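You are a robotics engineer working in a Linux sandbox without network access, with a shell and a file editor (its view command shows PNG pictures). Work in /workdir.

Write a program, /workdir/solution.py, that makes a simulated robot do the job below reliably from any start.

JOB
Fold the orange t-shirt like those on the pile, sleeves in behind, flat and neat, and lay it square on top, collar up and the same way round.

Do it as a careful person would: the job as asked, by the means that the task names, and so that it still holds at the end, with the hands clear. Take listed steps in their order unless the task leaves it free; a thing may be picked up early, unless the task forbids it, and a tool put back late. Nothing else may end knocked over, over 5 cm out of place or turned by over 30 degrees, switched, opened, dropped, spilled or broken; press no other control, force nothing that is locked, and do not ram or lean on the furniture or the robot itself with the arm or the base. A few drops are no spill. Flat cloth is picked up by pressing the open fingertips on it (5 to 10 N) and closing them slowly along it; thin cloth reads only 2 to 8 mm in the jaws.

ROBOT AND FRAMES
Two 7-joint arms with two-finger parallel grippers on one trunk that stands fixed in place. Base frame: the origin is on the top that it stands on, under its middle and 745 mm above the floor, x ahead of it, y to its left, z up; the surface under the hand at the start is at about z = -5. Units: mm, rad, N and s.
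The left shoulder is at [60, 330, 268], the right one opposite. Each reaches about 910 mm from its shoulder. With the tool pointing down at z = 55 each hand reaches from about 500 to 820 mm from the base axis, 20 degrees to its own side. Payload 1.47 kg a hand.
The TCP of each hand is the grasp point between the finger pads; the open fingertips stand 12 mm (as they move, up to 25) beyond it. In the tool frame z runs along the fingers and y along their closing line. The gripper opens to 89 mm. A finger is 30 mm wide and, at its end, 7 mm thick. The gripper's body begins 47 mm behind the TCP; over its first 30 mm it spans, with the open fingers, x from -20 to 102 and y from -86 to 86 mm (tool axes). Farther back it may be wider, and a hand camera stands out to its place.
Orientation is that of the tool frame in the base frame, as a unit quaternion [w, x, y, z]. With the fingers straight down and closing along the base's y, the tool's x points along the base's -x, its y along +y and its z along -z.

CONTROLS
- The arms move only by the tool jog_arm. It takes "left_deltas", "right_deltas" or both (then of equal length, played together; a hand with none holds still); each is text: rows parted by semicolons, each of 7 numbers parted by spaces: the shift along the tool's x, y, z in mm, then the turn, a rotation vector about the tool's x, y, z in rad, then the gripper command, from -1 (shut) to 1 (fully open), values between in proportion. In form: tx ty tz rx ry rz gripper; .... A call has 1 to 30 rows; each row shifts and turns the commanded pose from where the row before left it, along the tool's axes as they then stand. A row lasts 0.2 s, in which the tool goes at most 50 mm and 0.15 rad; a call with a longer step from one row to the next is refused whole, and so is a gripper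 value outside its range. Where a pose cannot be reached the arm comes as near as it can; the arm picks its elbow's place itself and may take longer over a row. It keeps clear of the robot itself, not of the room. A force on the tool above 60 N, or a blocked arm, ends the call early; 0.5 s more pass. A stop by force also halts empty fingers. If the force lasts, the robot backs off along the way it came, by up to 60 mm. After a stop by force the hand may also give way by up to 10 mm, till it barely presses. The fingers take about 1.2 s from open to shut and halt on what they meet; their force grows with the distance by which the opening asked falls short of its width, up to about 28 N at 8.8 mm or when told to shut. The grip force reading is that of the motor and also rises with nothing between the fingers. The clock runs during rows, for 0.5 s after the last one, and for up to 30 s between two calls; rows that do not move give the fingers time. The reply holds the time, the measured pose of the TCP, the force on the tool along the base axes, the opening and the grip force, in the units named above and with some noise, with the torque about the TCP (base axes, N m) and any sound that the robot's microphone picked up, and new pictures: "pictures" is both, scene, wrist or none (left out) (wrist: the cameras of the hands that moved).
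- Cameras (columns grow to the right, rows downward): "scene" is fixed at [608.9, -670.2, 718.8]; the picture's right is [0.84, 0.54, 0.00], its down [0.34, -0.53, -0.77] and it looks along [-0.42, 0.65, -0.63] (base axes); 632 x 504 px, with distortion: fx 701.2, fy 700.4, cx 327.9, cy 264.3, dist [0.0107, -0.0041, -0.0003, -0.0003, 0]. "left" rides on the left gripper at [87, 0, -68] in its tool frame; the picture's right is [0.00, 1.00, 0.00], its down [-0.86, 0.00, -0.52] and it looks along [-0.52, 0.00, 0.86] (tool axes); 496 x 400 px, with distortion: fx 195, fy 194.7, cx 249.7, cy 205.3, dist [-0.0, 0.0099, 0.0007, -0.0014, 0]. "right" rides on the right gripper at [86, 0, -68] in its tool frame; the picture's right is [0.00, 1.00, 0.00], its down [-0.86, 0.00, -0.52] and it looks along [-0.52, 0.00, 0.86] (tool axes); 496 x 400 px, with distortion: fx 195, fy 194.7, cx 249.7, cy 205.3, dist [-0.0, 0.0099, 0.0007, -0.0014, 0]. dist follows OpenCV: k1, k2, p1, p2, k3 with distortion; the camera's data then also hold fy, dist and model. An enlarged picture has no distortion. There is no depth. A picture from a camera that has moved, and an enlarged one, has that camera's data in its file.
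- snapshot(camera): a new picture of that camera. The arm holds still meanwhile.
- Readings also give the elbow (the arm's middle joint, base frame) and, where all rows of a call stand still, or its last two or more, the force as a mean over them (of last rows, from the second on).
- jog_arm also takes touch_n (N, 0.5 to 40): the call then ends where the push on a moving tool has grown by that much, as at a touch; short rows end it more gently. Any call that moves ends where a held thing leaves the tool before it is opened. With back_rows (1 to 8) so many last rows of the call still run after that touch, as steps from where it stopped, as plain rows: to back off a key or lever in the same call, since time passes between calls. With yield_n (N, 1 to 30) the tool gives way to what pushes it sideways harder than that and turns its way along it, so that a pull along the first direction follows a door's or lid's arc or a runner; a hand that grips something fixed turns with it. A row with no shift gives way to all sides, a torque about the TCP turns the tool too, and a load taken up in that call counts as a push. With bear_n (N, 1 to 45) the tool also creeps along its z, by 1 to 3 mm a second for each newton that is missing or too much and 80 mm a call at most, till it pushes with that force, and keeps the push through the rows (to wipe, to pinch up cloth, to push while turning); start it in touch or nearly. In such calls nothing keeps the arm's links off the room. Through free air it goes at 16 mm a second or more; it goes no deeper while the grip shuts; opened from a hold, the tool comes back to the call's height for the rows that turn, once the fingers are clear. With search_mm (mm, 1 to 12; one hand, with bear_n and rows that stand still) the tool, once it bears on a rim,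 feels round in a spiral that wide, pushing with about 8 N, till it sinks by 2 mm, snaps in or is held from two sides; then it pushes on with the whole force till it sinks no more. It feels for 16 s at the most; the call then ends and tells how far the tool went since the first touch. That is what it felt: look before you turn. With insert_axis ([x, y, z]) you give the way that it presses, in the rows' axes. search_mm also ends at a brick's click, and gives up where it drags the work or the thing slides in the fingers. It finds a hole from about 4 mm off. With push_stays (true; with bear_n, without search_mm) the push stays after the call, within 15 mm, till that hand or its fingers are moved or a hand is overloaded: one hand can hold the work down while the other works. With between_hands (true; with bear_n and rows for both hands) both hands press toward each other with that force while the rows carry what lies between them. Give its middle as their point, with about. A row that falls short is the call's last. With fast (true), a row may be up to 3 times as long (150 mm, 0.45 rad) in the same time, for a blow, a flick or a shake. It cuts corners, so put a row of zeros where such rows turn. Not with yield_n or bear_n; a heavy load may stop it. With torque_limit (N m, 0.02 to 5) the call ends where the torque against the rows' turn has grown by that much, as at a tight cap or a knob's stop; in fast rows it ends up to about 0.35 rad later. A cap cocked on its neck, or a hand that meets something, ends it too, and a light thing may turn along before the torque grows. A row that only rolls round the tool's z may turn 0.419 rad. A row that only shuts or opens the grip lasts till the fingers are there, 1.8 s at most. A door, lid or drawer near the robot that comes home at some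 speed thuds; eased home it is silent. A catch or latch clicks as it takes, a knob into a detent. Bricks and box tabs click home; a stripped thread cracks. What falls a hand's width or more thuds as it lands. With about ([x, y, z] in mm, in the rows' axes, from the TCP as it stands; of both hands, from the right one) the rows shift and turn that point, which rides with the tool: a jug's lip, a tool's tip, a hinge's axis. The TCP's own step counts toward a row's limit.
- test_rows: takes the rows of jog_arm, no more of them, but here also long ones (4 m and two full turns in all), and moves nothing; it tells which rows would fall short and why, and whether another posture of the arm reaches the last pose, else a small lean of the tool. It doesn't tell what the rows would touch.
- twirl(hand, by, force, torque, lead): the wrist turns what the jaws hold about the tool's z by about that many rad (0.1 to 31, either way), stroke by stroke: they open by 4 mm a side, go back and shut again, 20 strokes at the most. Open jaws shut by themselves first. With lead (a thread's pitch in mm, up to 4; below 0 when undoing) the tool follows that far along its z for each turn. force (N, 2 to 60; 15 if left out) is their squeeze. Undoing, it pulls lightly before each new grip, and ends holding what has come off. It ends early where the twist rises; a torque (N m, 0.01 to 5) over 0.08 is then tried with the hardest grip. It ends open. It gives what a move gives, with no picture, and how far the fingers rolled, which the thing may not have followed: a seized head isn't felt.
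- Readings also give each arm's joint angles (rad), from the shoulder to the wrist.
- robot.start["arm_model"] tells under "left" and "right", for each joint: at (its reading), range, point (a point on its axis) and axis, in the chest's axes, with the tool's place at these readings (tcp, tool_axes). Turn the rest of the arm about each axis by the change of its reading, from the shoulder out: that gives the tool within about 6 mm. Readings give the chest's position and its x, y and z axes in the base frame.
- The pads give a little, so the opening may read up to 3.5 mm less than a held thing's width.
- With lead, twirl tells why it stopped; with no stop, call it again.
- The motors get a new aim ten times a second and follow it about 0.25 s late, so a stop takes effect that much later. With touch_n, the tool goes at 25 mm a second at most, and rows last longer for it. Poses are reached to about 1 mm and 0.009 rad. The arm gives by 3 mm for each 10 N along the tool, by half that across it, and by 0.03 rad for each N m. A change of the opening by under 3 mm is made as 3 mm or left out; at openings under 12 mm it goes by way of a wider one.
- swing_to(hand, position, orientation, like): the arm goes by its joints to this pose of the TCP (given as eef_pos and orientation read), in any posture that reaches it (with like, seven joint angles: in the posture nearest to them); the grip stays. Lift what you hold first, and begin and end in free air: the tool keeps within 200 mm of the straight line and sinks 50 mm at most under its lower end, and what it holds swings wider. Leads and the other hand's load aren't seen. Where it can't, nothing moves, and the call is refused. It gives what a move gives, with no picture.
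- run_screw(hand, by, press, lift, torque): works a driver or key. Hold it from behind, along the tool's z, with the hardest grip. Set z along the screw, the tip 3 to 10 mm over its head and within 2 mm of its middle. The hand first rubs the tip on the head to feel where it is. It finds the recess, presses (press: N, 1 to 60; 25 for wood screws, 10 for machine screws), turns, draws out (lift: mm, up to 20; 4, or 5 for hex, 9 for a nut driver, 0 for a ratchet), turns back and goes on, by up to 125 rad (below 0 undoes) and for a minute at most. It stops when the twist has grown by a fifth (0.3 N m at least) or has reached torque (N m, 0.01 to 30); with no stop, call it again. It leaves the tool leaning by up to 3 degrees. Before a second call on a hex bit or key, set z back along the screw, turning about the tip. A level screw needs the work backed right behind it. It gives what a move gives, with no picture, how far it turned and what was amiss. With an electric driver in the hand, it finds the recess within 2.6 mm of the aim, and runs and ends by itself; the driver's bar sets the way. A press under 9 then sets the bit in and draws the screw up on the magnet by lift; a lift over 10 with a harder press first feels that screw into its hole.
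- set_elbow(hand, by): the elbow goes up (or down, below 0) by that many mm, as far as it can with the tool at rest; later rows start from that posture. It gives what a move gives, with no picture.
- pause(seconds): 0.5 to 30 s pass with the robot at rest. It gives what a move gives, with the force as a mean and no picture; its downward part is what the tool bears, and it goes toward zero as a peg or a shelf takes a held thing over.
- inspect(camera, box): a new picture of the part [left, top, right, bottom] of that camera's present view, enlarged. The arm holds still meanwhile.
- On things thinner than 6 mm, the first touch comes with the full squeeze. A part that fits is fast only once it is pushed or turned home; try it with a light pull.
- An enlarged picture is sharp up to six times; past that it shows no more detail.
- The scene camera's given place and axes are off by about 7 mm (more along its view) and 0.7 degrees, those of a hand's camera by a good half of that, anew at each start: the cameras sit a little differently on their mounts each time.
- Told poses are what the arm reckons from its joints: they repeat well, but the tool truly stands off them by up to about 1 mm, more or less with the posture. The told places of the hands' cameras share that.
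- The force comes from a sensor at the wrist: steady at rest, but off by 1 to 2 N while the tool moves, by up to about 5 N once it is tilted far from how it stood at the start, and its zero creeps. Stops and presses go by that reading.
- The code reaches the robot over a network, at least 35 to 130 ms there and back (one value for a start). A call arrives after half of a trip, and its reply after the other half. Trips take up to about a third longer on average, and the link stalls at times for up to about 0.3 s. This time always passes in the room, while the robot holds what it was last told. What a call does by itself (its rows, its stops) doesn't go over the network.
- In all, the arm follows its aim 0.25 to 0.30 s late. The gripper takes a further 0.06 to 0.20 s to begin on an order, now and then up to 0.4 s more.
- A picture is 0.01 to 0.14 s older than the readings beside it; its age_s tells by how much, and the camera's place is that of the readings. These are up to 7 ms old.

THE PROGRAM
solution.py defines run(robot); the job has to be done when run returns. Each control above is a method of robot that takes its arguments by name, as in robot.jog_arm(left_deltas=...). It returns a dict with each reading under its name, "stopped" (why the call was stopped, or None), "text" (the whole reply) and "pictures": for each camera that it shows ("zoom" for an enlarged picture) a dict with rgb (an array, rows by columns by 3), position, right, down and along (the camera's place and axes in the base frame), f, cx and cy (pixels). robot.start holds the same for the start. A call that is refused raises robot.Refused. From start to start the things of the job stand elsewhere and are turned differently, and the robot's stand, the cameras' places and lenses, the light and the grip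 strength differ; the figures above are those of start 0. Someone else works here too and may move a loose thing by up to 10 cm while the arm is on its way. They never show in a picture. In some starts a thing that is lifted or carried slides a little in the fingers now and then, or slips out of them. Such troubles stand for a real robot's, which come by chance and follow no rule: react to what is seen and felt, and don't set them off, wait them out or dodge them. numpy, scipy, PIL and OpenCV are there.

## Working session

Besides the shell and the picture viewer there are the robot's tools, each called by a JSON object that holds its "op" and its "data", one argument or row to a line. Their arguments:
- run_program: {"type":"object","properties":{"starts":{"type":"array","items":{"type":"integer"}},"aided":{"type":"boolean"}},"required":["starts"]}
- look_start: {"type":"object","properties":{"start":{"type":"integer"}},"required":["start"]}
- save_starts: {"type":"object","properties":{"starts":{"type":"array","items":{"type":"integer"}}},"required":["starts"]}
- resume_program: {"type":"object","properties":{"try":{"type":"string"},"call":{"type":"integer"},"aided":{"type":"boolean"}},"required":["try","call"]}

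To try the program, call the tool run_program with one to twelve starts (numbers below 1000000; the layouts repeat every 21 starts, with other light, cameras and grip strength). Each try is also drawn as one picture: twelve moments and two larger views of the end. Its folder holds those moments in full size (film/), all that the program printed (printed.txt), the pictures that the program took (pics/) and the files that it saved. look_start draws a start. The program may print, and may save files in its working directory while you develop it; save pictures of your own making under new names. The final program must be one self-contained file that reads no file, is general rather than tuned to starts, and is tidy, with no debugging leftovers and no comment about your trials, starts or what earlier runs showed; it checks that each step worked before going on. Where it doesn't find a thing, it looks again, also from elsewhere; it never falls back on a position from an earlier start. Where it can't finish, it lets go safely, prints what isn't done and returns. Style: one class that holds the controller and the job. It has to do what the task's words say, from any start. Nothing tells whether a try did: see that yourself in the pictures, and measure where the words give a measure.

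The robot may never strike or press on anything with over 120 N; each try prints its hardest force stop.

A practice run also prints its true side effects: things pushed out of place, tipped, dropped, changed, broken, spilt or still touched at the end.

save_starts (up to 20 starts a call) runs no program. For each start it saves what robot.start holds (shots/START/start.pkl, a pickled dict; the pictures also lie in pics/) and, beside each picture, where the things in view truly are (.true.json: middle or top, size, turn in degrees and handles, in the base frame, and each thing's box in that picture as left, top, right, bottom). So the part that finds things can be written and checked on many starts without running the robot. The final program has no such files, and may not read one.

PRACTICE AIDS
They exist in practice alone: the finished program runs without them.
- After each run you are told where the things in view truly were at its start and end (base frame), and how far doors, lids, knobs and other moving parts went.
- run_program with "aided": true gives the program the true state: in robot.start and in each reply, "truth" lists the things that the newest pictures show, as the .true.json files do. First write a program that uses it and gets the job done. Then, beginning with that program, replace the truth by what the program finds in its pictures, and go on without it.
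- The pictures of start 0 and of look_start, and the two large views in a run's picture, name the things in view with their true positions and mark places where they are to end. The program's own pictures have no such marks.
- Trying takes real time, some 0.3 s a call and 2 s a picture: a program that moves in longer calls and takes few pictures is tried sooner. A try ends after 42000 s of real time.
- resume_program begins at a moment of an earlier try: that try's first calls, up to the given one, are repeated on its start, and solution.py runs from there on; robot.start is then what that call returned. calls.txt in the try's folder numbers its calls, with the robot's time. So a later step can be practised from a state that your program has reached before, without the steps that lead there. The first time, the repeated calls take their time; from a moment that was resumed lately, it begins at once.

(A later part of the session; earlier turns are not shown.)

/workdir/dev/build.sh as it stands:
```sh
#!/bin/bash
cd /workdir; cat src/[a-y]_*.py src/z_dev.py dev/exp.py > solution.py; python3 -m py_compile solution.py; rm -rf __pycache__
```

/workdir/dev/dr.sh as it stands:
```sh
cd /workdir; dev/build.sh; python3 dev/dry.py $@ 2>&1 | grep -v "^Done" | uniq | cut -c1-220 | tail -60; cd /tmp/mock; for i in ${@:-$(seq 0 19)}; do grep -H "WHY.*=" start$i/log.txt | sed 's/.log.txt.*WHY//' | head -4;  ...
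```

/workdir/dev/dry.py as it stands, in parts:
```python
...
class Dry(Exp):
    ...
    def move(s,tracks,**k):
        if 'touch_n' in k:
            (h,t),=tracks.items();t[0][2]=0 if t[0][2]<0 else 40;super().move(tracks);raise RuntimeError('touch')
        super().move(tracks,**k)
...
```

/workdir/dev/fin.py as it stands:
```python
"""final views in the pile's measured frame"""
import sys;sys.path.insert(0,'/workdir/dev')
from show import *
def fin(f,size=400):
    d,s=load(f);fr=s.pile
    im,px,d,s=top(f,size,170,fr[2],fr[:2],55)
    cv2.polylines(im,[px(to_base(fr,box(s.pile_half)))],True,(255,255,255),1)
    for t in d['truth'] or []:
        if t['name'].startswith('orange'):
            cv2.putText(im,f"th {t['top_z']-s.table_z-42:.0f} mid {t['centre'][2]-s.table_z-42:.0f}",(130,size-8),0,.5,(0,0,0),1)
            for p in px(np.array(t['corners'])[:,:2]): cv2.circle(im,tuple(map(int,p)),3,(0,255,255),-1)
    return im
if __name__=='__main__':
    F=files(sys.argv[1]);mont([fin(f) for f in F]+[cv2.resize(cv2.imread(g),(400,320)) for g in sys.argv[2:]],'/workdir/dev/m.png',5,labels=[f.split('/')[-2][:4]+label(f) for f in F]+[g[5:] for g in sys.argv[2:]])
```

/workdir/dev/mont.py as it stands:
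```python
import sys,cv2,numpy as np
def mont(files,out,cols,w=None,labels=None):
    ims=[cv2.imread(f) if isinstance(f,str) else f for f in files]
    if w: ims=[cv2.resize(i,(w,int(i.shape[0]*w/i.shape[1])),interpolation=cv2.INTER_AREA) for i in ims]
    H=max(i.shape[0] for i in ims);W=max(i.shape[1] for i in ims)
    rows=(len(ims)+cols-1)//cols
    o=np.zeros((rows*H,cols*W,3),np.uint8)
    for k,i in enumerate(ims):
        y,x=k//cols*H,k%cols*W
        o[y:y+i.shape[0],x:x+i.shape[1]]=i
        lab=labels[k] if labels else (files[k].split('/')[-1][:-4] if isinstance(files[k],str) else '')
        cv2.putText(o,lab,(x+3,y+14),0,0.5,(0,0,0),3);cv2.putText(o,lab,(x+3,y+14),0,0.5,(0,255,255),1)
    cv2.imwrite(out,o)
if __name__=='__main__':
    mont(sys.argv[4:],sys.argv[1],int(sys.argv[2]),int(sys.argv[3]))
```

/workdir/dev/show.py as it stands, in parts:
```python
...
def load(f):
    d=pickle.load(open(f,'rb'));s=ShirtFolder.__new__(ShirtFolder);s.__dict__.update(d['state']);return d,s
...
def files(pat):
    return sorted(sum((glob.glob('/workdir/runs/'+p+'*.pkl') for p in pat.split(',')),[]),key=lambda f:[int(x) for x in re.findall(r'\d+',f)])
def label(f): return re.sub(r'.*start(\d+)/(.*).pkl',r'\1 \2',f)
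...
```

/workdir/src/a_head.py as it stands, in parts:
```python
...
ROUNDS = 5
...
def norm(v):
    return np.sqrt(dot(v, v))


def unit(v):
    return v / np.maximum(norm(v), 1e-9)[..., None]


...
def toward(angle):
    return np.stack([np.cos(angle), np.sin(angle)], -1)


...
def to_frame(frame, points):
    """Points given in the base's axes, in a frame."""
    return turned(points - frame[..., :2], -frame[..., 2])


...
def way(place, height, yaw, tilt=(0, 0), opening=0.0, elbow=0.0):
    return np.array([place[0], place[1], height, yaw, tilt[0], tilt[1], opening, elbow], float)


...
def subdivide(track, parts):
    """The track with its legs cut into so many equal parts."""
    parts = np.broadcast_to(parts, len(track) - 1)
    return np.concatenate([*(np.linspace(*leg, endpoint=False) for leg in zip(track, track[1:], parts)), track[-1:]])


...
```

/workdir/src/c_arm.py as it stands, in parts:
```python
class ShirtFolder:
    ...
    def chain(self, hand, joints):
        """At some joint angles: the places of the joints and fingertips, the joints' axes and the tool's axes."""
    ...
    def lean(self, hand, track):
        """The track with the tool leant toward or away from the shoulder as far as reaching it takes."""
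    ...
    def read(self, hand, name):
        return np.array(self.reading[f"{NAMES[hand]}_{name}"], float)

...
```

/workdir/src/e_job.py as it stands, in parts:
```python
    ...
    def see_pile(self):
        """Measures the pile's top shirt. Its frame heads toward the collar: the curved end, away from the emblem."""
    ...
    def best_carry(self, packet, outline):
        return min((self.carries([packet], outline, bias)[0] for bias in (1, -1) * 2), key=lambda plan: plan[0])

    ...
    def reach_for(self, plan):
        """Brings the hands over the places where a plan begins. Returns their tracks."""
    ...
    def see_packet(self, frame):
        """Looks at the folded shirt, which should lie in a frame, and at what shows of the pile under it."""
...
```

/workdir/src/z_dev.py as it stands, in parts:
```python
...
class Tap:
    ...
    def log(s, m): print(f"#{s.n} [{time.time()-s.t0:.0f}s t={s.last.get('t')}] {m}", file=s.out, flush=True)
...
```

View /workdir/dev/m.png

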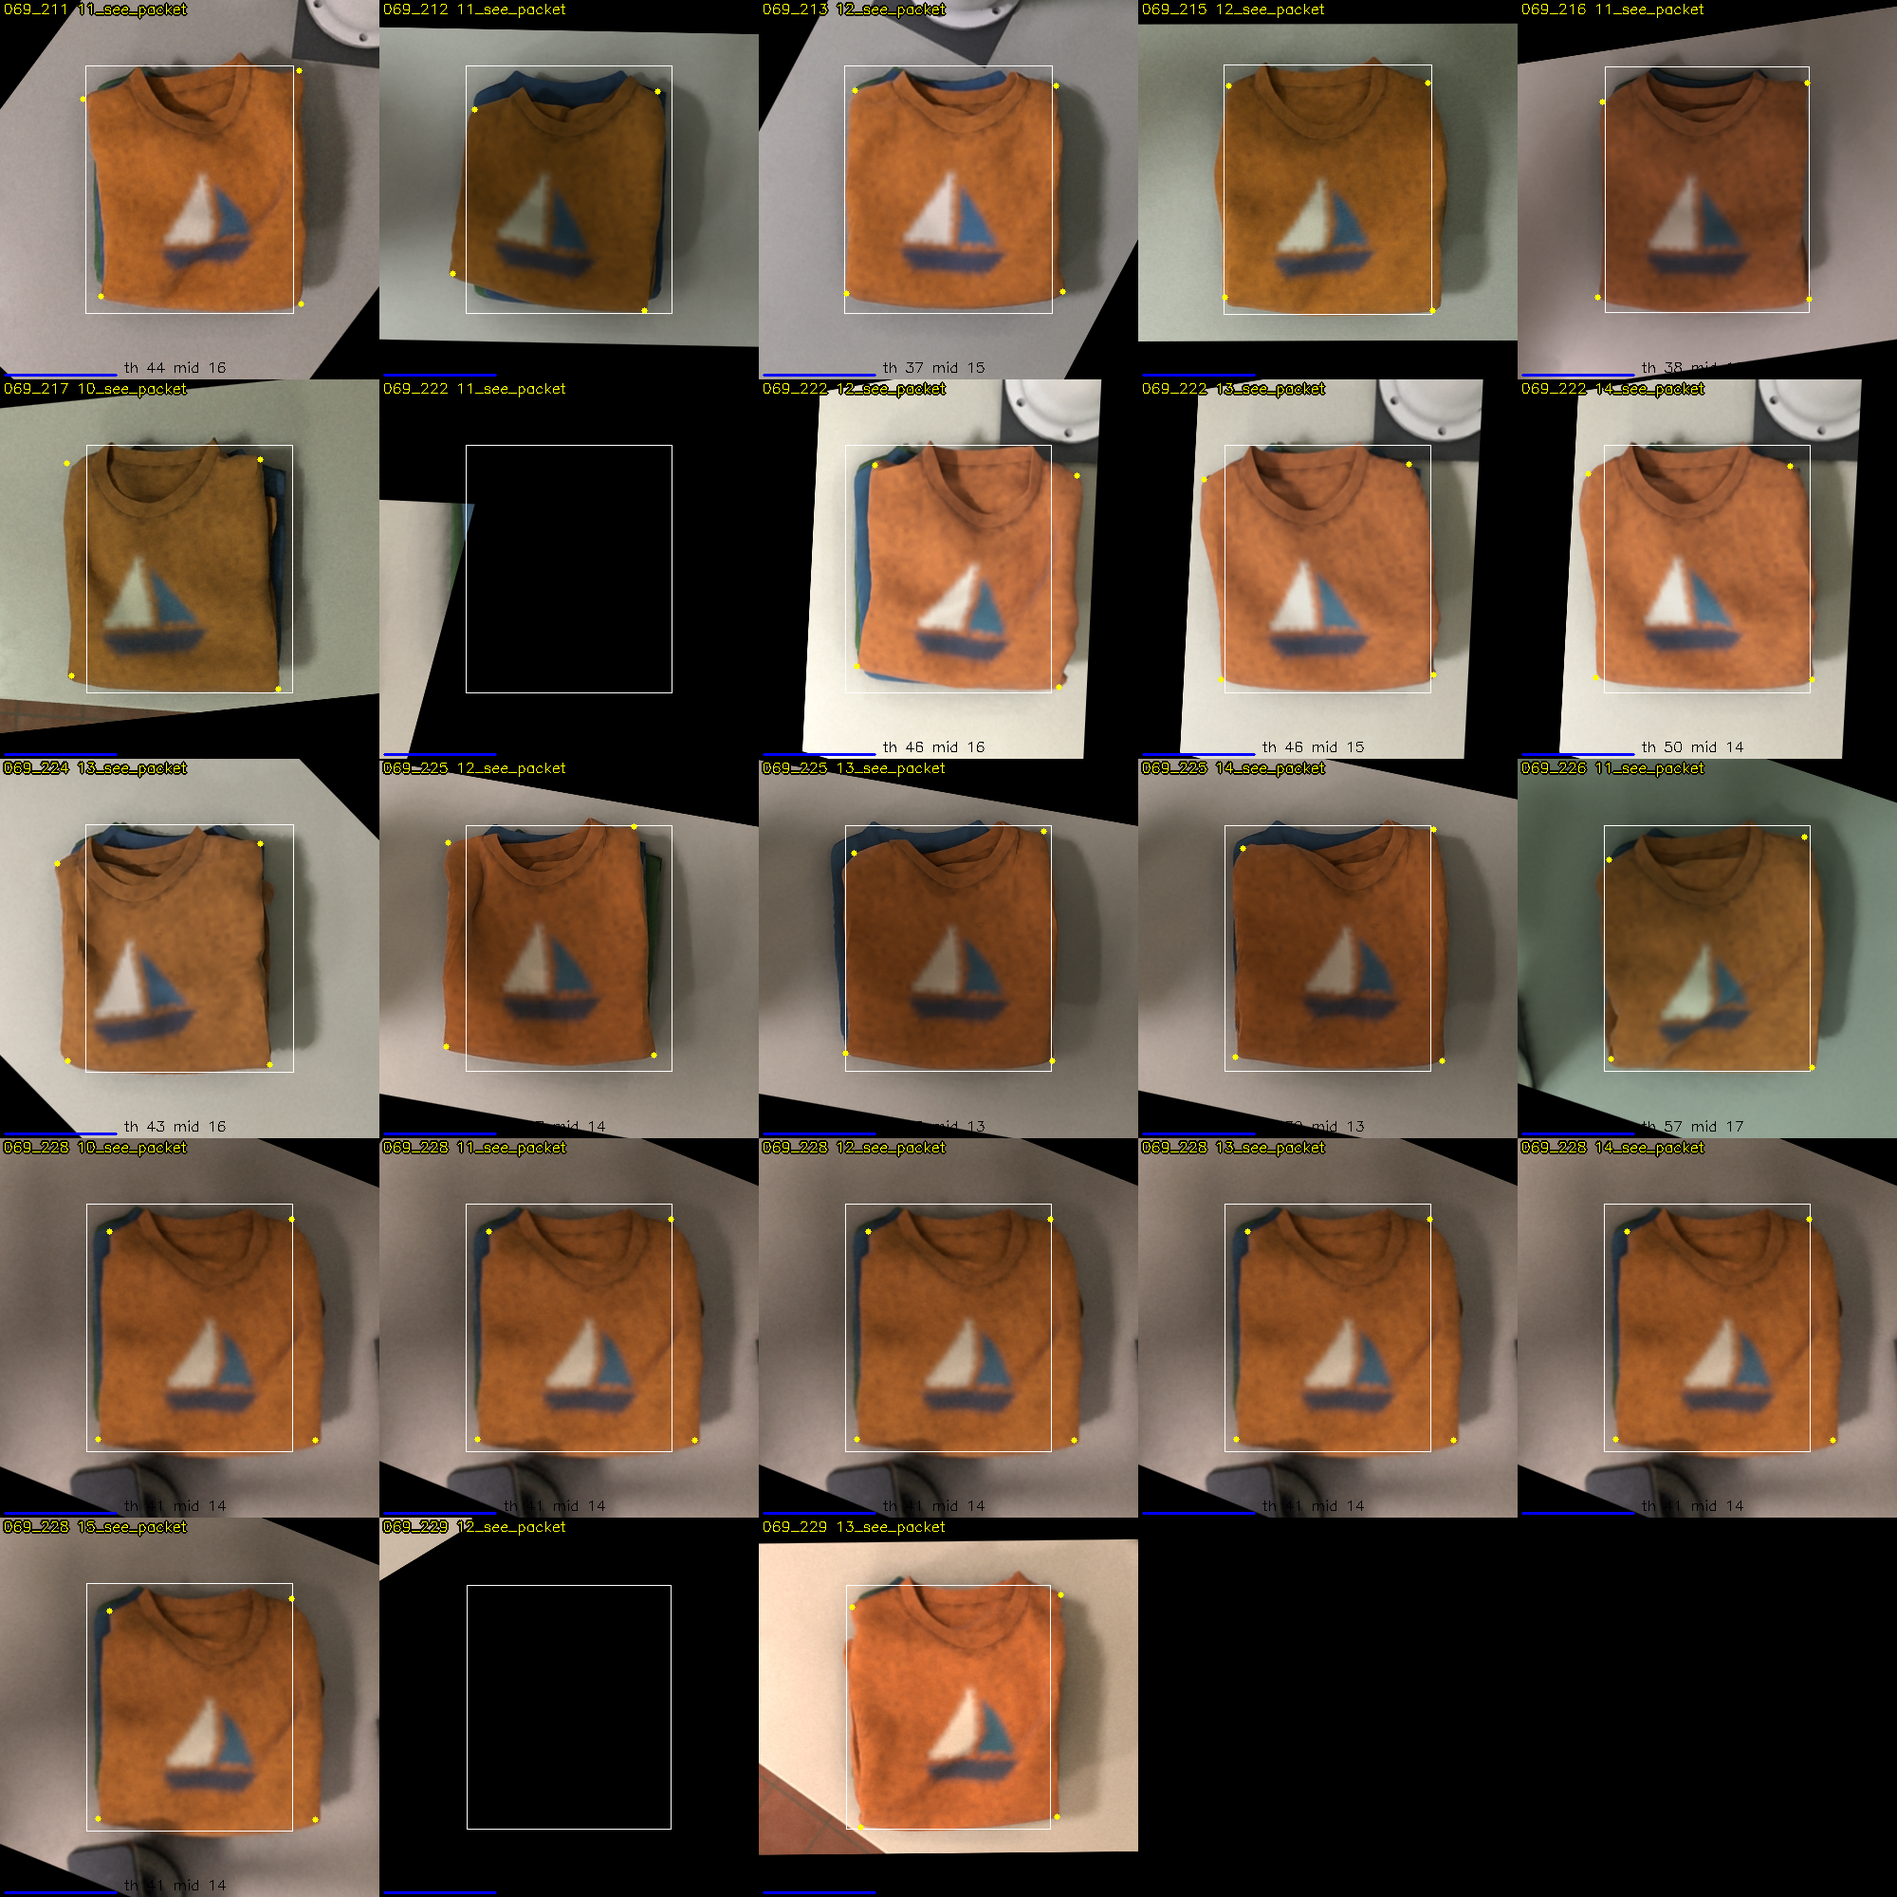

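```bash
cd /workdir && cat dev/lib.py; cat > dev/land.py <<'E'
import sys;sys.path.insert(0,'/workdir/dev')
from show import *
for D in sorted(glob.glob('/workdir/runs/'+sys.argv[1]+'*')):
    L=open(D+'/log.txt').read().split('\n')
    fs=sorted(glob.glob(D+'/*see_packet.pkl'))
    if not fs: continue
    S=[]
    for l in L:
        if 'move<shift' in l:
            S.append([np.array(q.split(),float) for q in re.findall(r'q=([-\d. ]+)',l)]+[np.array(p.split(),float) for p in re.findall(r'(-?\d+ -?\d+ -?\d+) o=',l)]+re.findall(r'o=([\d.]+)',l))
        m=re.search(r'LOOK (\d+_see_packet)',l)
        if m: d,s=load(D+'/'+m.group(1)+'.pkl')
        if 'PACKET' in l and S:
            o=[]
            for h in (0,1):
                t0=s.chain(h,S[0][h])[2][:,2];t1=s.chain(h,S[-1][h])[2][:,2]
                i0=unit(S[0][3-h][:2]-S[0][2+h][:2]);i1=unit(S[-1][3-h][:2]-S[-1][2+h][:2])
                y=to_frame(s.pile,S[-1][2+h][:2])[1]
                o.append((y,f"h{h} y{y:+.0f} in {t0[:2]@i0:.2f}>{t1[:2]@i1:.2f} fw {t1[:2]@toward(s.pile[2]):+.2f} o={S[0][4+h]}"))
            print(D[-3:],' | '.join(x[1] for x in sorted(o,reverse=True)),l[l.find('PACKET')+6:][:40]);S=[]
E
python3 dev/land.py 069; python3 dev/land.py 068
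```

```text
import sys,glob,pickle,time,json;sys.path.insert(0,'/workdir/dev')
from mont import mont
import numpy as np,cv2
exec("".join(open(f).read() for f in sorted(glob.glob('/workdir/src/[a-y]_*.py'))))
np.set_printoptions(precision=2,suppress=True,linewidth=170)
def survey(i): return pickle.load(open(glob.glob(f'/workdir/runs/02[01]_start{i}/survey.pkl')[0],'rb'))
class R0:
    class Refused(Exception): pass
    def __init__(s,st): s.start=st
BLUE={0:(241,-515,27,-67),1:(278,181,30,96),2:(429,-591,22,-36),3:(309,326,31,117),4:(256,-481,23,-92),5:(474,326,30,53),6:(487,-557,27,-73),7:(462,403,30,84),8:(317,396,26,100),9:(277,-471,30,-102),10:(300,305,24,130),11:(349,539,29,96),12:(238,121,28,92),13:(351,439,22,99),14:(394,403,24,75),15:(443,-270,31,-24),16:(62,-570,25,-103),17:(369,-346,23,-97),18:(178,-85,22,-98),19:(286,157,27,116)}
211 h1 y+111 in 0.44>0.50 fw +0.30 o=7.6 | h0 y-102 in 0.40>0.07 fw +0.08 o=8.0  [ 1. -8.] 0.02 size [221. 193.] of [223
212 h0 y+112 in 0.38>0.45 fw -0.25 o=10.8 | h1 y-111 in 0.29>0.41 fw +0.06 o=9.6  [ 1. 14.] -0.12 size [201. 182.] of [22
213 h1 y+116 in 0.41>0.42 fw +0.05 o=8.4 | h0 y-112 in 0.39>0.44 fw -0.07 o=9.2  [-3. -5.] 0.00 size [206. 195.] of [223
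215 h1 y+124 in 0.43>0.46 fw +0.01 o=7.4 | h0 y-119 in 0.45>0.25 fw +0.02 o=8.2  [-1. -3.] -0.03 size [224. 206.] of [22
216 h0 y+114 in 0.44>0.50 fw +0.11 o=10.4 | h1 y-110 in 0.42>0.38 fw +0.00 o=6.5  [-5.  3.] -0.00 size [209. 185.] of [22
217 h1 y+112 in 0.36>0.47 fw -0.01 o=10.4 | h0 y-115 in 0.35>0.40 fw -0.01 o=7.5  [ 2. 12.] -0.00 size [221. 191.] of [22
222 h1 y+172 in -0.46>-0.32 fw +0.01 o=4.3 | h0 y+61 in -0.23>-0.18 fw -0.04 o=88.6  [-54. 293.] 1.51 size [220. 188.] of [2
222 h0 y+113 in 0.43>0.51 fw +0.37 o=7.6 | h1 y-94 in 0.46>-0.37 fw -0.24 o=7.9  [  4. -15.] -0.06 size [216. 191.] of [
222 h1 y+113 in 0.39>0.39 fw -0.01 o=7.6 | h0 y-115 in 0.34>0.50 fw +0.05 o=7.6  [-1.  7.] 0.06 size [218. 205.] of [222
222 h1 y+120 in 0.41>0.26 fw -0.01 o=6.8 | h0 y-122 in 0.39>0.41 fw +0.28 o=7.9  [0. 7.] 0.03 size [217. 206.] of [222. 
224 h1 y+109 in 0.42>0.42 fw -0.03 o=8.1 | h0 y-113 in 0.36>0.42 fw +0.01 o=8.1  [-4.  8.] -0.01 size [211. 187.] of [22
225 h0 y+103 in 0.43>0.10 fw -0.24 o=8.3 | h1 y-108 in 0.40>0.35 fw +0.04 o=9.0  [ 1. 21.] 0.02 size [212. 186.] of [220
225 h0 y+109 in 0.47>0.27 fw -0.06 o=9.9 | h1 y-108 in 0.42>0.24 fw -0.01 o=9.3  [ -5. -15.] -0.03 size [213. 191.] of [
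225 h0 y+113 in 0.50>0.19 fw -0.09 o=7.7 | h1 y-108 in 0.34>0.15 fw -0.06 o=9.3  [ -2. -10.] 0.01 size [214. 193.] of [2
226 h0 y+121 in 0.35>0.69 fw -0.23 o=9.1 | h1 y-115 in 0.44>0.34 fw +0.05 o=9.1  [-2. -5.] 0.01 size [217. 202.] of [220
228 h1 y+110 in 0.39>0.15 fw -0.44 o=7.3 | h0 y-101 in 0.36>-0.25 fw +0.02 o=8.8  [ -6. -20.] -0.01 size [219. 200.] of [
229 h1 y+424 in -0.07>0.23 fw +0.24 o=7.7 | h0 y+53 in -0.28>-0.30 fw -0.16 o=88.9  [184. 322.] -0.95 size [226. 183.] of [
229 h1 y+109 in 0.40>0.41 fw +0.03 o=8.0 | h0 y-107 in 0.38>0.25 fw +0.15 o=7.3  [ 1. -8.] 0.03 size [222. 194.] of [220
```

```bash
cd /workdir && for k in 225 228 217 212; do grep -H "LOOK.*see_pile" runs/069_start$k/log.txt | cut -c1-80; grep -n inspect runs/069_start$k/calls.txt | cut -c1-40 | tr '\n' ';'; echo; done; cat dev/pics.py; ls runs/069_start225; python3 - <<'E'
import sys;sys.path.insert(0,'/workdir/dev')
from show import *
for f in files('069_start215/'):
    d,s=load(f);print(label(f),d['n'],[(t['name'][:5],np.round(t['centre']).tolist(),t.get('yaw_deg')) for t in d['truth'] if t['name'][:4] in('blue','gree')])
E
```

```text
runs/069_start225/log.txt:#17 [73s t=None] LOOK 01_see_pile z=-0.7 own=[[129, -1
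runs/069_start225/log.txt:#23 [381s t=None] LOOK 02_see_pile z=-0.7 own=[[129, -
runs/069_start225/log.txt:#95 [2269s t=None] LOOK 10_see_pile z=-0.7 own=[[600, 
runs/069_start225/log.txt:#101 [2335s t=None] LOOK 11_see_pile z=-0.7 own=[[600,
17:17 44.2 s inspect;23:23 89.3 s inspect;25:25 116.5 s inspect;34:34 168.1 s inspect;45:45 199.0 s inspect;58:58 262.8 s inspect;70:70 290.2 s inspect;82:82 316.1 s inspect;93:93 343.7 s inspect;95:95 347.2 s inspect;101:101 390.5 s inspect;112:112 421.0 s inspect;123:123 448.9 s inspect;133:133 472.9 s inspect;139:139 489.0 s inspect;
runs/069_start228/log.txt:#18 [63s t=None] LOOK 01_see_pile z=-10.0 own=[[311, 2
runs/069_start228/log.txt:#90 [2187s t=None] LOOK 09_see_pile z=-10.0 own=[[519,
18:18 45.1 s inspect;20:20 77.7 s inspect;29:29 131.1 s inspect;40:40 162.7 s inspect;52:52 232.6 s inspect;63:63 256.0 s inspect;74:74 280.4 s inspect;86:86 310.4 s inspect;90:90 318.5 s inspect;101:101 355.9 s inspect;105:105 366.2 s inspect;109:109 376.2 s inspect;113:113 386.3 s inspect;117:117 396.2 s inspect;121:121 406.0 s inspect;
runs/069_start217/log.txt:#18 [63s t=None] LOOK 01_see_pile z=-0.5 own=[[296, -1
runs/069_start217/log.txt:#91 [2274s t=None] LOOK 09_see_pile z=-0.5 own=[[410, 
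18:18 46.7 s inspect;21:21 80.0 s inspect;31:31 133.4 s inspect;42:42 165.8 s inspect;55:55 231.8 s inspect;66:66 258.5 s inspect;77:77 284.7 s inspect;89:89 314.4 s inspect;91:91 317.6 s inspect;102:102 346.5 s inspect;
runs/069_start212/log.txt:#18 [63s t=None] LOOK 01_see_pile z=-9.1 own=[[229, -1
runs/069_start212/log.txt:#24 [521s t=None] LOOK 02_see_pile z=-9.1 own=[[229, -
runs/069_start212/log.txt:#96 [2305s t=None] LOOK 10_see_pile z=-9.1 own=[[463, 
18:18 44.6 s inspect;24:24 88.4 s inspect;27:27 114.5 s inspect;36:36 164.1 s inspect;48:48 198.0 s inspect;61:61 268.8 s inspect;72:72 294.2 s inspect;83:83 321.7 s inspect;94:94 350.2 s inspect;96:96 353.8 s inspect;107:107 391.0 s inspect;116:116 410.8 s inspect;
import sys;sys.path.insert(0,'/workdir/dev')
from lib import *
S=int(sys.argv[2]);F=sum((sorted(glob.glob('/workdir/runs/'+g)) for g in sys.argv[3:]),[])
def rd(f):
    im=pickle.load(open(f,'rb'))['pic']['rgb'][...,::-1] if f.endswith('pkl') else cv2.imread(f)
    k=S/max(im.shape);im=cv2.resize(im,None,fx=k,fy=k,interpolation=cv2.INTER_AREA);o=np.zeros((S,S,3),np.uint8);o[:im.shape[0],:im.shape[1]]=im;return o
mont([rd(f) for f in F],'/workdir/dev/m.png',int(sys.argv[1]),labels=[f[14:-4].replace('_start','/') for f in F])
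01_see_pile.pkl
02_see_pile.pkl
03_spread.pkl
04_trail_out.pkl
05_free_hem.pkl
06_turn_over.pkl
07_fold.pkl
08_fold.pkl
09_fold.pkl
10_see_pile.pkl
11_see_pile.pkl
12_see_packet.pkl
13_see_packet.pkl
14_see_packet.pkl
15_slide_pile.pkl
calls.txt
film
film.png
log.txt
pics
printed.txt
solution.py
215 01_see_pile 16 []
215 02_see_pile 22 []
215 03_spread 24 []
215 04_trail_out 35 []
215 05_free_hem 46 []
215 06_turn_over 59 []
215 07_fold 69 []
215 08_fold 81 []
215 09_fold 93 []
215 10_see_pile 95 []
215 11_see_pile 97 []
215 12_see_packet 108 []
215 13_slide_pile 115 []
```

```bash
cd /workdir && cat > dev/exp.py <<'E'
RESUME = {225: "069_start225/11", 228: "069_start228/09", 217: "069_start217/09", 212: "069_start212/10"}; ROUNDS = 1
RUN = int(os.getcwd().split("/")[-1][:3]) if "runs" in os.getcwd() else int(os.environ.get("RUN", 0))
V = {70: ((31, 15, 30), (11, 15, 30), (-9, 15, 30), (-9, 75, 30)),
     71: ((31, 15, 20), (22, 19, 44), (13, 22, 68), (5, 75, 68)),
     72: ((31, 13, 30), (31, 13, 30), (22, 24, 36), (-12, 30, 36), (-12, 75, 36))}
class Exp(Dev):
    def vary(s, n): pass
    def resumed(s, n):
        s.see_pile()
        packet, _ = s.packet(); outline = to_frame(packet, s.shirt)
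        tracks = s.reach_for(s.best_carry(packet, outline))
        for h, t in tracks.items():
            inw = unit(t[-3, :2] - t[-2, :2])
            t = tracks[h] = np.vstack([t[:-3], [t[-4] + way((i - 31) * inw, z - 13, 0, opening=o) for i, z, o in V[RUN]]])
            t[:, 2] += (t[:, 6] / 2 + 6) * np.maximum(np.sin(norm(s.lean(h, t)[:, 4:6])) - 0.41, 0)
        k = len(V[RUN])
        s.move({h: [*subdivide(t[1:4], 4), t[4]] for h, t in tracks.items()})
        s.move({h: t[5:-k] for h, t in tracks.items()}, step=32, pictures="both")
        for i in range(-k, 0): s.move({h: [t[i]] for h, t in tracks.items()}, step=32, pictures="both")
        s.frame[2] = s.pile[2] + np.pi
        s.see_packet(s.pile); s.packet()
E
dev/build.sh
```

```text
(no output)
```

{"op": "resume_program", "data": {
  "try": "069_start225",
  "call": 101,
  "aided": true
}}

```text
start 225: the program ran to its end; ended at 426 s after 15 calls; force stops 0; side effects: wh pile was pushed out of place; picture: runs/070_start225/film.png
truly, at the start (base frame, mm): orange t-shirt middle [113.0, -155.0, 25.0], its own corners (two of the hem, then the upper outer ends) [[129.0, -144.0, 1.0], [62.0, -141.0, 1.0], [20.0, -140.0, 5.0], [211.0, -139.0, 1.0]], the middle of its top edge [16.0, -94.0, 1.0], 24% lying open; folded blue t-shirt middle [443.0, -270.0, 31.0], turned -24.0 degrees; folded green t-shirt middle [443.0, -259.0, 10.0], turned -26.0 degrees
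truly, at the end (base frame, mm): orange t-shirt middle [402.0, -434.0, 54.0], its own corners (two of the hem, then the upper outer ends) [[397.0, -368.0, 50.0], [459.0, -382.0, 47.0], [362.0, -375.0, 56.0], [460.0, -398.0, 52.0]], the middle of its top edge [434.0, -332.0, 43.0], 27% lying open; folded blue t-shirt middle [414.0, -425.0, 31.0], turned -21.0 degrees; folded green t-shirt middle [415.0, -423.0, 10.0], turned -23.0 degrees
```

{"op": "resume_program", "data": {
  "try": "069_start225",
  "call": 101,
  "aided": true
}}

```text
start 225: the program ran to its end; ended at 425 s after 15 calls; force stops 0; side effects: wh pile was pushed out of place; picture: runs/071_start225/film.png
truly, at the start (base frame, mm): orange t-shirt middle [113.0, -155.0, 25.0], its own corners (two of the hem, then the upper outer ends) [[129.0, -144.0, 1.0], [62.0, -141.0, 1.0], [20.0, -140.0, 5.0], [211.0, -139.0, 1.0]], the middle of its top edge [16.0, -94.0, 1.0], 24% lying open; folded blue t-shirt middle [443.0, -270.0, 31.0], turned -24.0 degrees; folded green t-shirt middle [443.0, -259.0, 10.0], turned -26.0 degrees
truly, at the end (base frame, mm): orange t-shirt middle [407.0, -437.0, 56.0], its own corners (two of the hem, then the upper outer ends) [[404.0, -375.0, 51.0], [461.0, -387.0, 48.0], [374.0, -380.0, 58.0], [465.0, -403.0, 54.0]], the middle of its top edge [445.0, -345.0, 43.0], 25% lying open
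```

{"op": "resume_program", "data": {
  "try": "069_start225",
  "call": 101,
  "aided": true
}}

```text
start 225: the program ran to its end; ended at 425 s after 16 calls; force stops 0; side effects: wh pile was pushed out of place; picture: runs/072_start225/film.png
truly, at the start (base frame, mm): orange t-shirt middle [113.0, -155.0, 25.0], its own corners (two of the hem, then the upper outer ends) [[129.0, -144.0, 1.0], [62.0, -141.0, 1.0], [20.0, -140.0, 5.0], [211.0, -139.0, 1.0]], the middle of its top edge [16.0, -94.0, 1.0], 24% lying open; folded blue t-shirt middle [443.0, -270.0, 31.0], turned -24.0 degrees; folded green t-shirt middle [443.0, -259.0, 10.0], turned -26.0 degrees
truly, at the end (base frame, mm): orange t-shirt middle [406.0, -436.0, 56.0], its own corners (two of the hem, then the upper outer ends) [[404.0, -373.0, 51.0], [459.0, -388.0, 50.0], [372.0, -377.0, 59.0], [463.0, -403.0, 59.0]], the middle of its top edge [445.0, -343.0, 43.0], 26% lying open; folded blue t-shirt middle [414.0, -425.0, 31.0], turned -21.0 degrees; folded green t-shirt middle [415.0, -423.0, 10.0], turned -24.0 degrees
```

```bash
cd /workdir; python3 dev/land.py 07; ls runs/070_start225/pics; python3 dev/pics.py 5 390 '070_start225/pics/*left.png' '070_start225/pics/*right.png' '071_start225/pics/*left.png' '071_start225/pics/*right.png'; cp dev/m.png dev/m2.png; python3 dev/fin.py '069_start225/12,07*/*see_packet'
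```

```text
127_zoom.json
127_zoom.png
128_zoom.json
128_zoom.png
135_left.json
135_left.png
135_right.json
135_right.png
135_scene.json
135_scene.png
136_left.json
136_left.png
136_right.json
136_right.png
136_scene.json
136_scene.png
137_left.json
137_left.png
137_right.json
137_right.png
137_scene.json
137_scene.png
138_left.json
138_left.png
138_right.json
138_right.png
138_scene.json
138_scene.png
139_left.json
139_left.png
139_right.json
139_right.png
139_scene.json
139_scene.png
143_zoom.json
143_zoom.png
```

View /workdir/dev/m2.png

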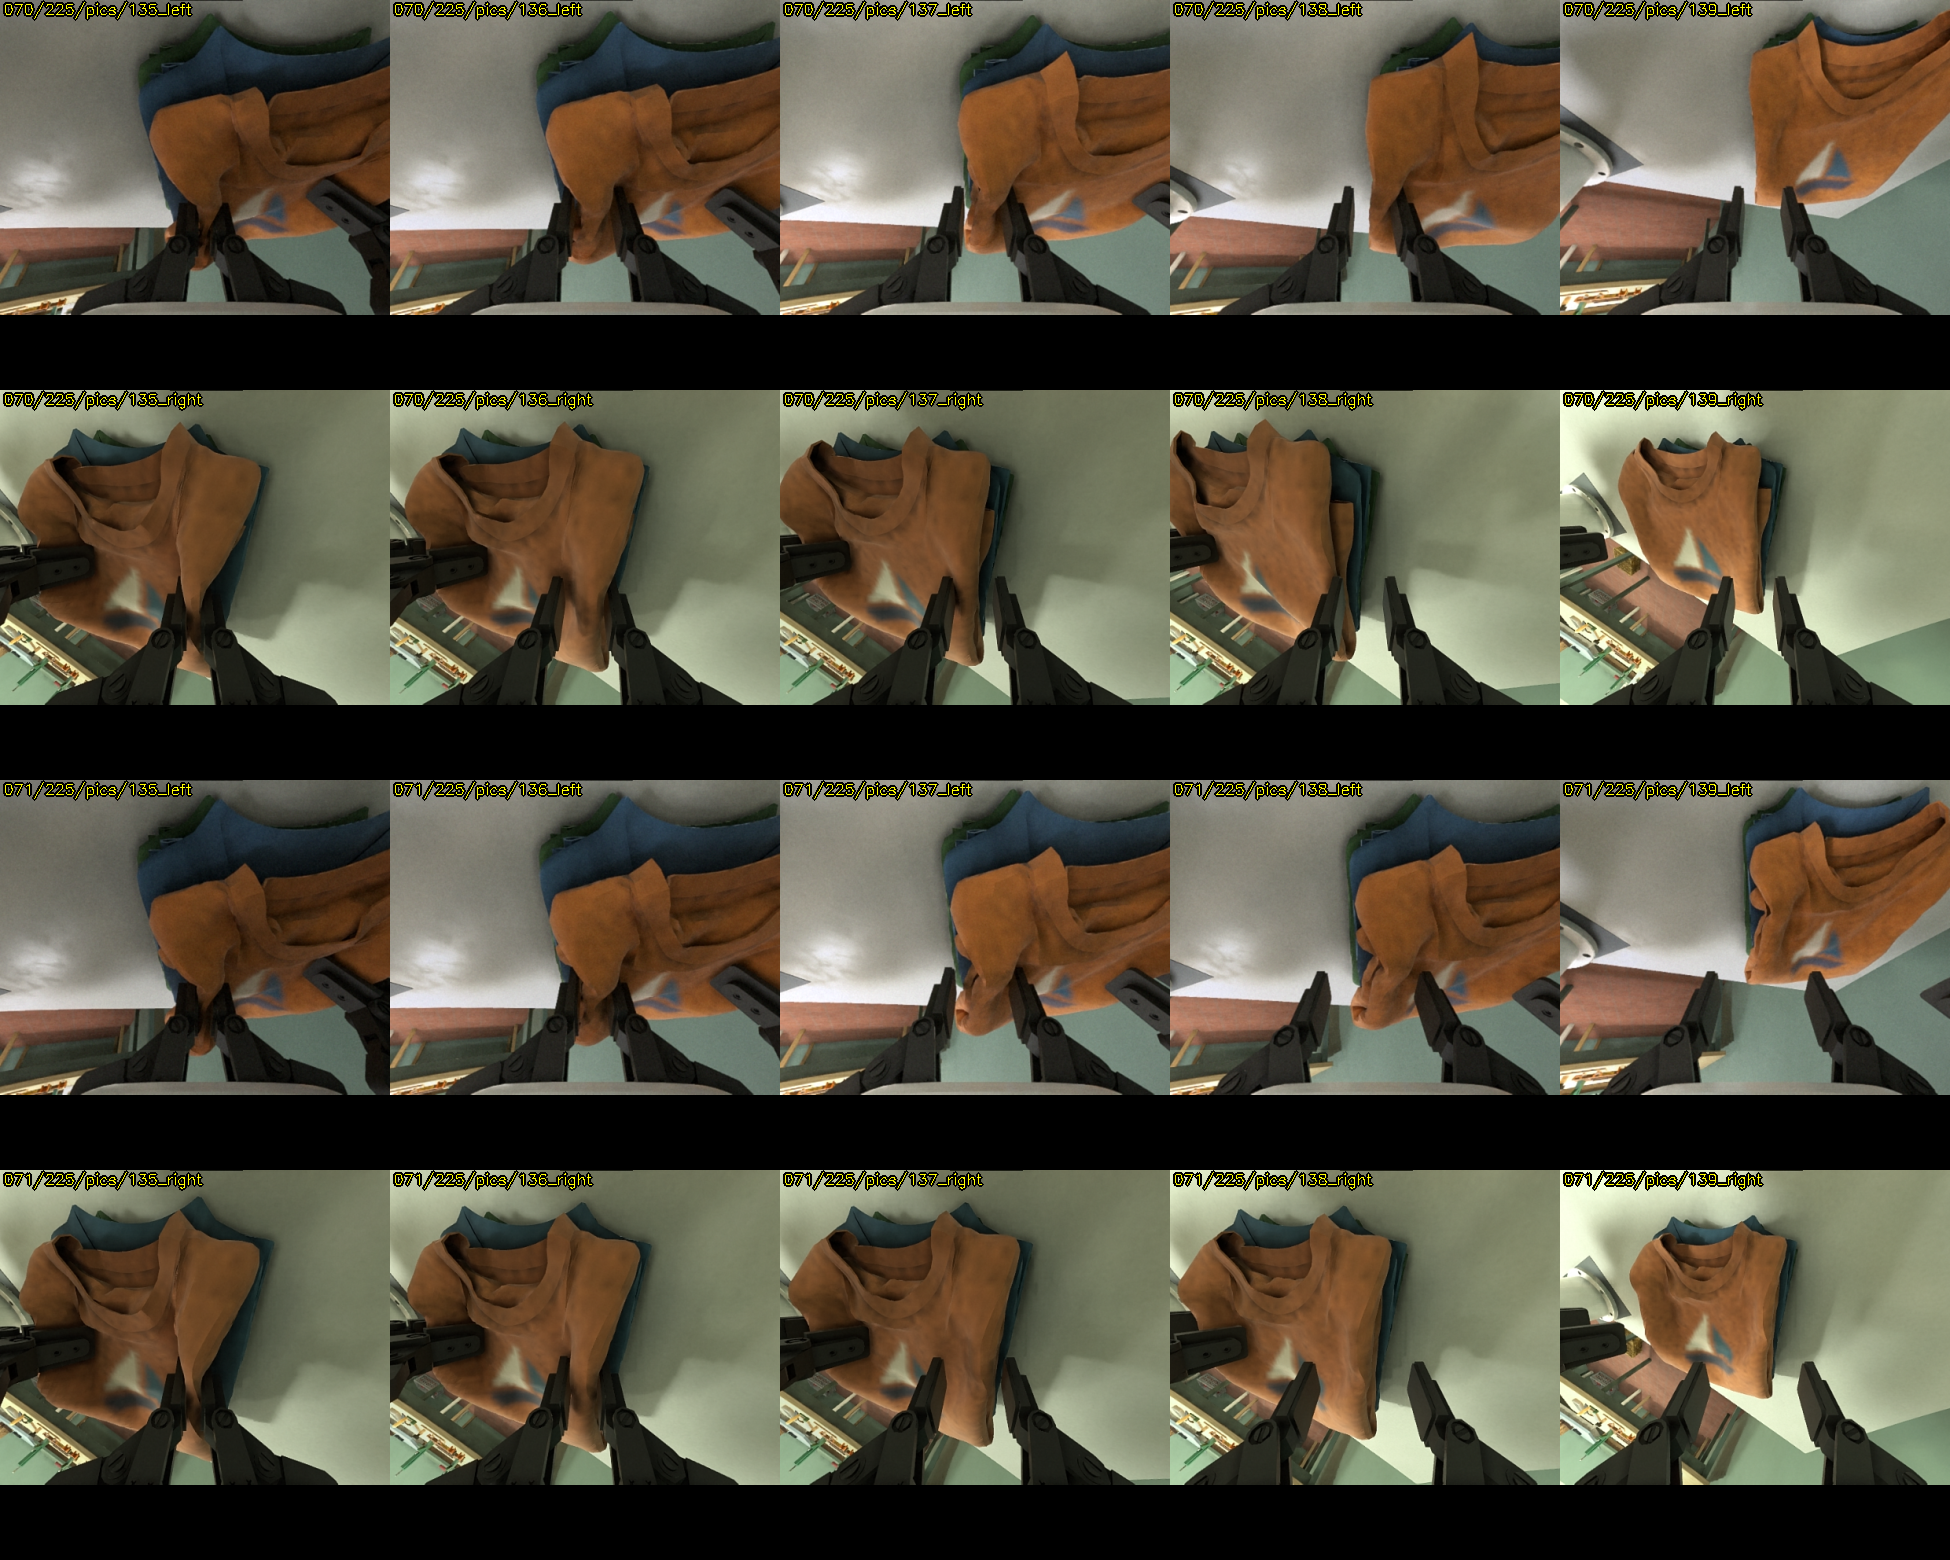

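View /workdir/dev/m.png

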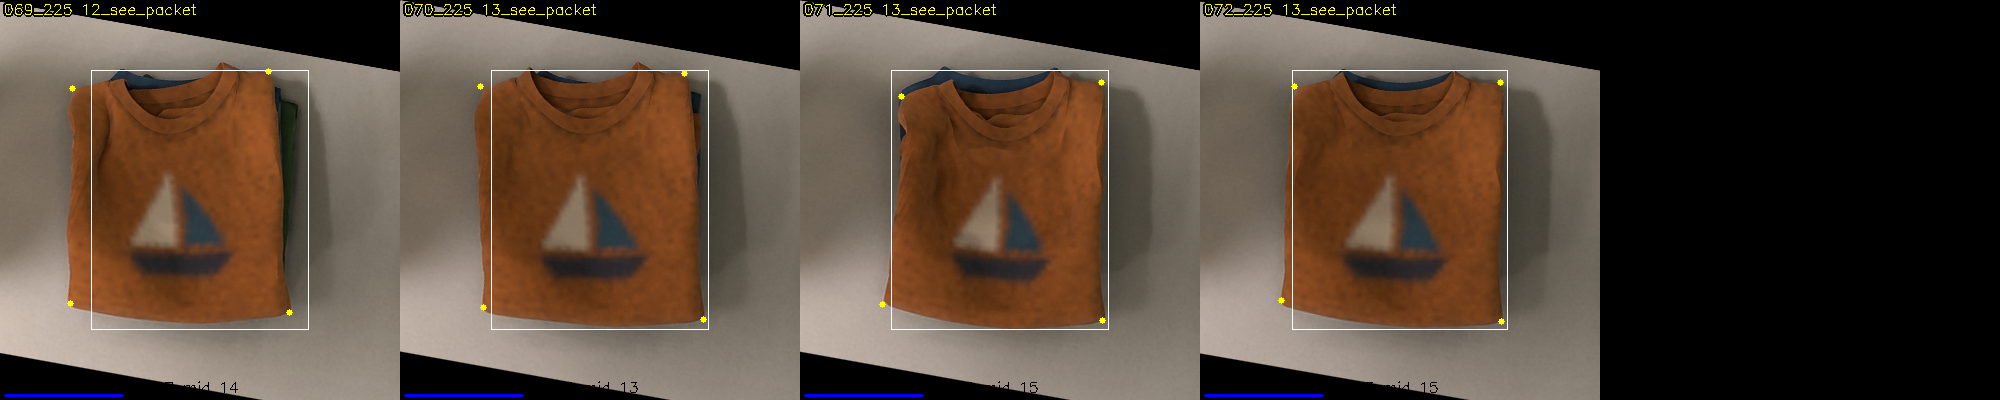

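```bash
cd /workdir && grep -hE "LOOK.*see_packet|PACKET" runs/07*/log.txt | sed 's/own=.*open/open/' ; python3 - <<'E'
s=open('/workdir/dev/exp.py').read()
s=s.replace('''(-12, 75, 36))}''','''(-12, 75, 36)),
     73: ((31, 13, 0),) + ((31, 13, 30),) * 4 + ((22, 24, 36), (-12, 30, 36), (-12, 75, 36)),
     74: ((31, 13, 0),) + ((31, 13, 30),) * 4 + ((14, 16, 30), (-12, 32, 30), (-12, 75, 30)),
     75: ((31, 13, 0),) + ((31, 13, 30),) * 4 + ((18, 20, 30), (-14, 25, 30), (-14, 75, 30))}''')
s=s.replace('''        s.move({h: t[5:-k] for h, t in tracks.items()}, step=32, pictures="both")
        for i in range(-k, 0): s.move({h: [t[i]] for h, t in tracks.items()}, step=32, pictures="both")
''','''        s.move({h: t[5:] for h, t in tracks.items()}, step=32)
        s.move({h: t[-1:] for h, t in tracks.items()}, pictures="both")
''')
open('/workdir/dev/exp.py','w').write(s)
E
dev/build.sh
```

```text
#102 [2s t=None] PACKET [292. -26.] -1.72 size [218. 185.] of [220. 184.]
#116 [227s t=None] LOOK 13_see_packet z=-0.7 open=0.27 top=81.0
#116 [227s t=None] PACKET [1. 9.] 0.01 size [216. 190.] of [220. 184.]
#102 [2s t=None] PACKET [292. -27.] -1.72 size [218. 185.] of [220. 184.]
#116 [234s t=None] LOOK 13_see_packet z=-0.7 open=0.25 top=91.0
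#116 [234s t=None] PACKET [-3.  1.] -0.05 size [213. 180.] of [220. 184.]
#102 [2s t=None] PACKET [292. -27.] -1.72 size [218. 185.] of [220. 184.]
#117 [231s t=None] LOOK 13_see_packet z=-0.7 open=0.26 top=84.0
#117 [231s t=None] PACKET [-2.  5.] -0.04 size [211. 185.] of [220. 184.]
```

{"op": "resume_program", "data": {
  "try": "069_start225",
  "call": 101,
  "aided": true
}}

```text
start 225: the program ran to its end; ended at 426 s after 13 calls; force stops 0; side effects: wh pile was pushed out of place; picture: runs/073_start225/film.png
truly, at the start (base frame, mm): orange t-shirt middle [113.0, -155.0, 25.0], its own corners (two of the hem, then the upper outer ends) [[129.0, -144.0, 1.0], [62.0, -141.0, 1.0], [20.0, -140.0, 5.0], [211.0, -139.0, 1.0]], the middle of its top edge [16.0, -94.0, 1.0], 24% lying open; folded blue t-shirt middle [443.0, -270.0, 31.0], turned -24.0 degrees; folded green t-shirt middle [443.0, -259.0, 10.0], turned -26.0 degrees
truly, at the end (base frame, mm): orange t-shirt middle [405.0, -435.0, 56.0], its own corners (two of the hem, then the upper outer ends) [[402.0, -371.0, 51.0], [463.0, -386.0, 48.0], [369.0, -377.0, 61.0], [464.0, -402.0, 53.0]], the middle of its top edge [435.0, -336.0, 43.0], 26% lying open; folded blue t-shirt middle [415.0, -425.0, 31.0], turned -21.0 degrees; folded green t-shirt middle [415.0, -424.0, 10.0], turned -23.0 degrees
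```

{"op": "resume_program", "data": {
  "try": "069_start225",
  "call": 101,
  "aided": true
}}

```text
start 225: the program ran to its end; ended at 426 s after 13 calls; force stops 0; side effects: wh pile was pushed out of place; picture: runs/074_start225/film.png
truly, at the start (base frame, mm): orange t-shirt middle [113.0, -155.0, 25.0], its own corners (two of the hem, then the upper outer ends) [[129.0, -144.0, 1.0], [62.0, -141.0, 1.0], [20.0, -140.0, 5.0], [211.0, -139.0, 1.0]], the middle of its top edge [16.0, -94.0, 1.0], 24% lying open; folded blue t-shirt middle [443.0, -270.0, 31.0], turned -24.0 degrees; folded green t-shirt middle [443.0, -259.0, 10.0], turned -26.0 degrees
truly, at the end (base frame, mm): orange t-shirt middle [404.0, -435.0, 56.0], its own corners (two of the hem, then the upper outer ends) [[400.0, -371.0, 50.0], [460.0, -384.0, 47.0], [366.0, -377.0, 58.0], [463.0, -400.0, 54.0]], the middle of its top edge [438.0, -337.0, 43.0], 26% lying open; folded blue t-shirt middle [414.0, -425.0, 31.0], turned -21.0 degrees; folded green t-shirt middle [415.0, -424.0, 10.0], turned -23.0 degrees
```

{"op": "resume_program", "data": {
  "try": "069_start225",
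  "call": 101,
  "aided": true
}}

```text
start 225: the program ran to its end; ended at 425 s after 13 calls; force stops 0; side effects: wh pile was pushed out of place; picture: runs/075_start225/film.png
truly, at the start (base frame, mm): orange t-shirt middle [113.0, -155.0, 25.0], its own corners (two of the hem, then the upper outer ends) [[129.0, -144.0, 1.0], [62.0, -141.0, 1.0], [20.0, -140.0, 5.0], [211.0, -139.0, 1.0]], the middle of its top edge [16.0, -94.0, 1.0], 24% lying open; folded blue t-shirt middle [443.0, -270.0, 31.0], turned -24.0 degrees; folded green t-shirt middle [443.0, -259.0, 10.0], turned -26.0 degrees
truly, at the end (base frame, mm): orange t-shirt middle [402.0, -435.0, 56.0], its own corners (two of the hem, then the upper outer ends) [[398.0, -370.0, 50.0], [460.0, -385.0, 48.0], [364.0, -377.0, 58.0], [461.0, -401.0, 54.0]], the middle of its top edge [434.0, -332.0, 43.0], 27% lying open; folded blue t-shirt middle [414.0, -425.0, 31.0], turned -21.0 degrees; folded green t-shirt middle [415.0, -423.0, 10.0], turned -23.0 degrees
```

```bash
cd /workdir; grep -hE "LOOK.*see_packet|PACKET" runs/07[345]*/log.txt | sed 's/own=.*open/open/'; python3 dev/fin.py '07[1-5]*/*see_packet' $(for r in 071 072 073 074 075; do ls runs/${r}_start225/pics/*left.png | tail -1; done) $(for r in 071 072 073 074 075; do ls runs/${r}_start225/pics/*right.png | tail -1; done)
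```

```text
#102 [2s t=None] PACKET [292. -27.] -1.72 size [218. 185.] of [220. 184.]
#114 [215s t=None] LOOK 13_see_packet z=-0.7 open=0.26 top=87.0
#114 [215s t=None] PACKET [-1.  7.] 0.00 size [212. 186.] of [220. 184.]
#102 [3s t=None] PACKET [292. -27.] -1.72 size [218. 185.] of [220. 184.]
#114 [200s t=None] LOOK 13_see_packet z=-0.7 open=0.26 top=86.0
#114 [200s t=None] PACKET [-1.  7.] 0.01 size [212. 186.] of [220. 184.]
#102 [2s t=None] PACKET [292. -27.] -1.72 size [218. 185.] of [220. 184.]
#114 [242s t=None] LOOK 13_see_packet z=-0.7 open=0.27 top=86.0
#114 [242s t=None] PACKET [-1. 10.] 0.03 size [217. 187.] of [220. 184.]
```

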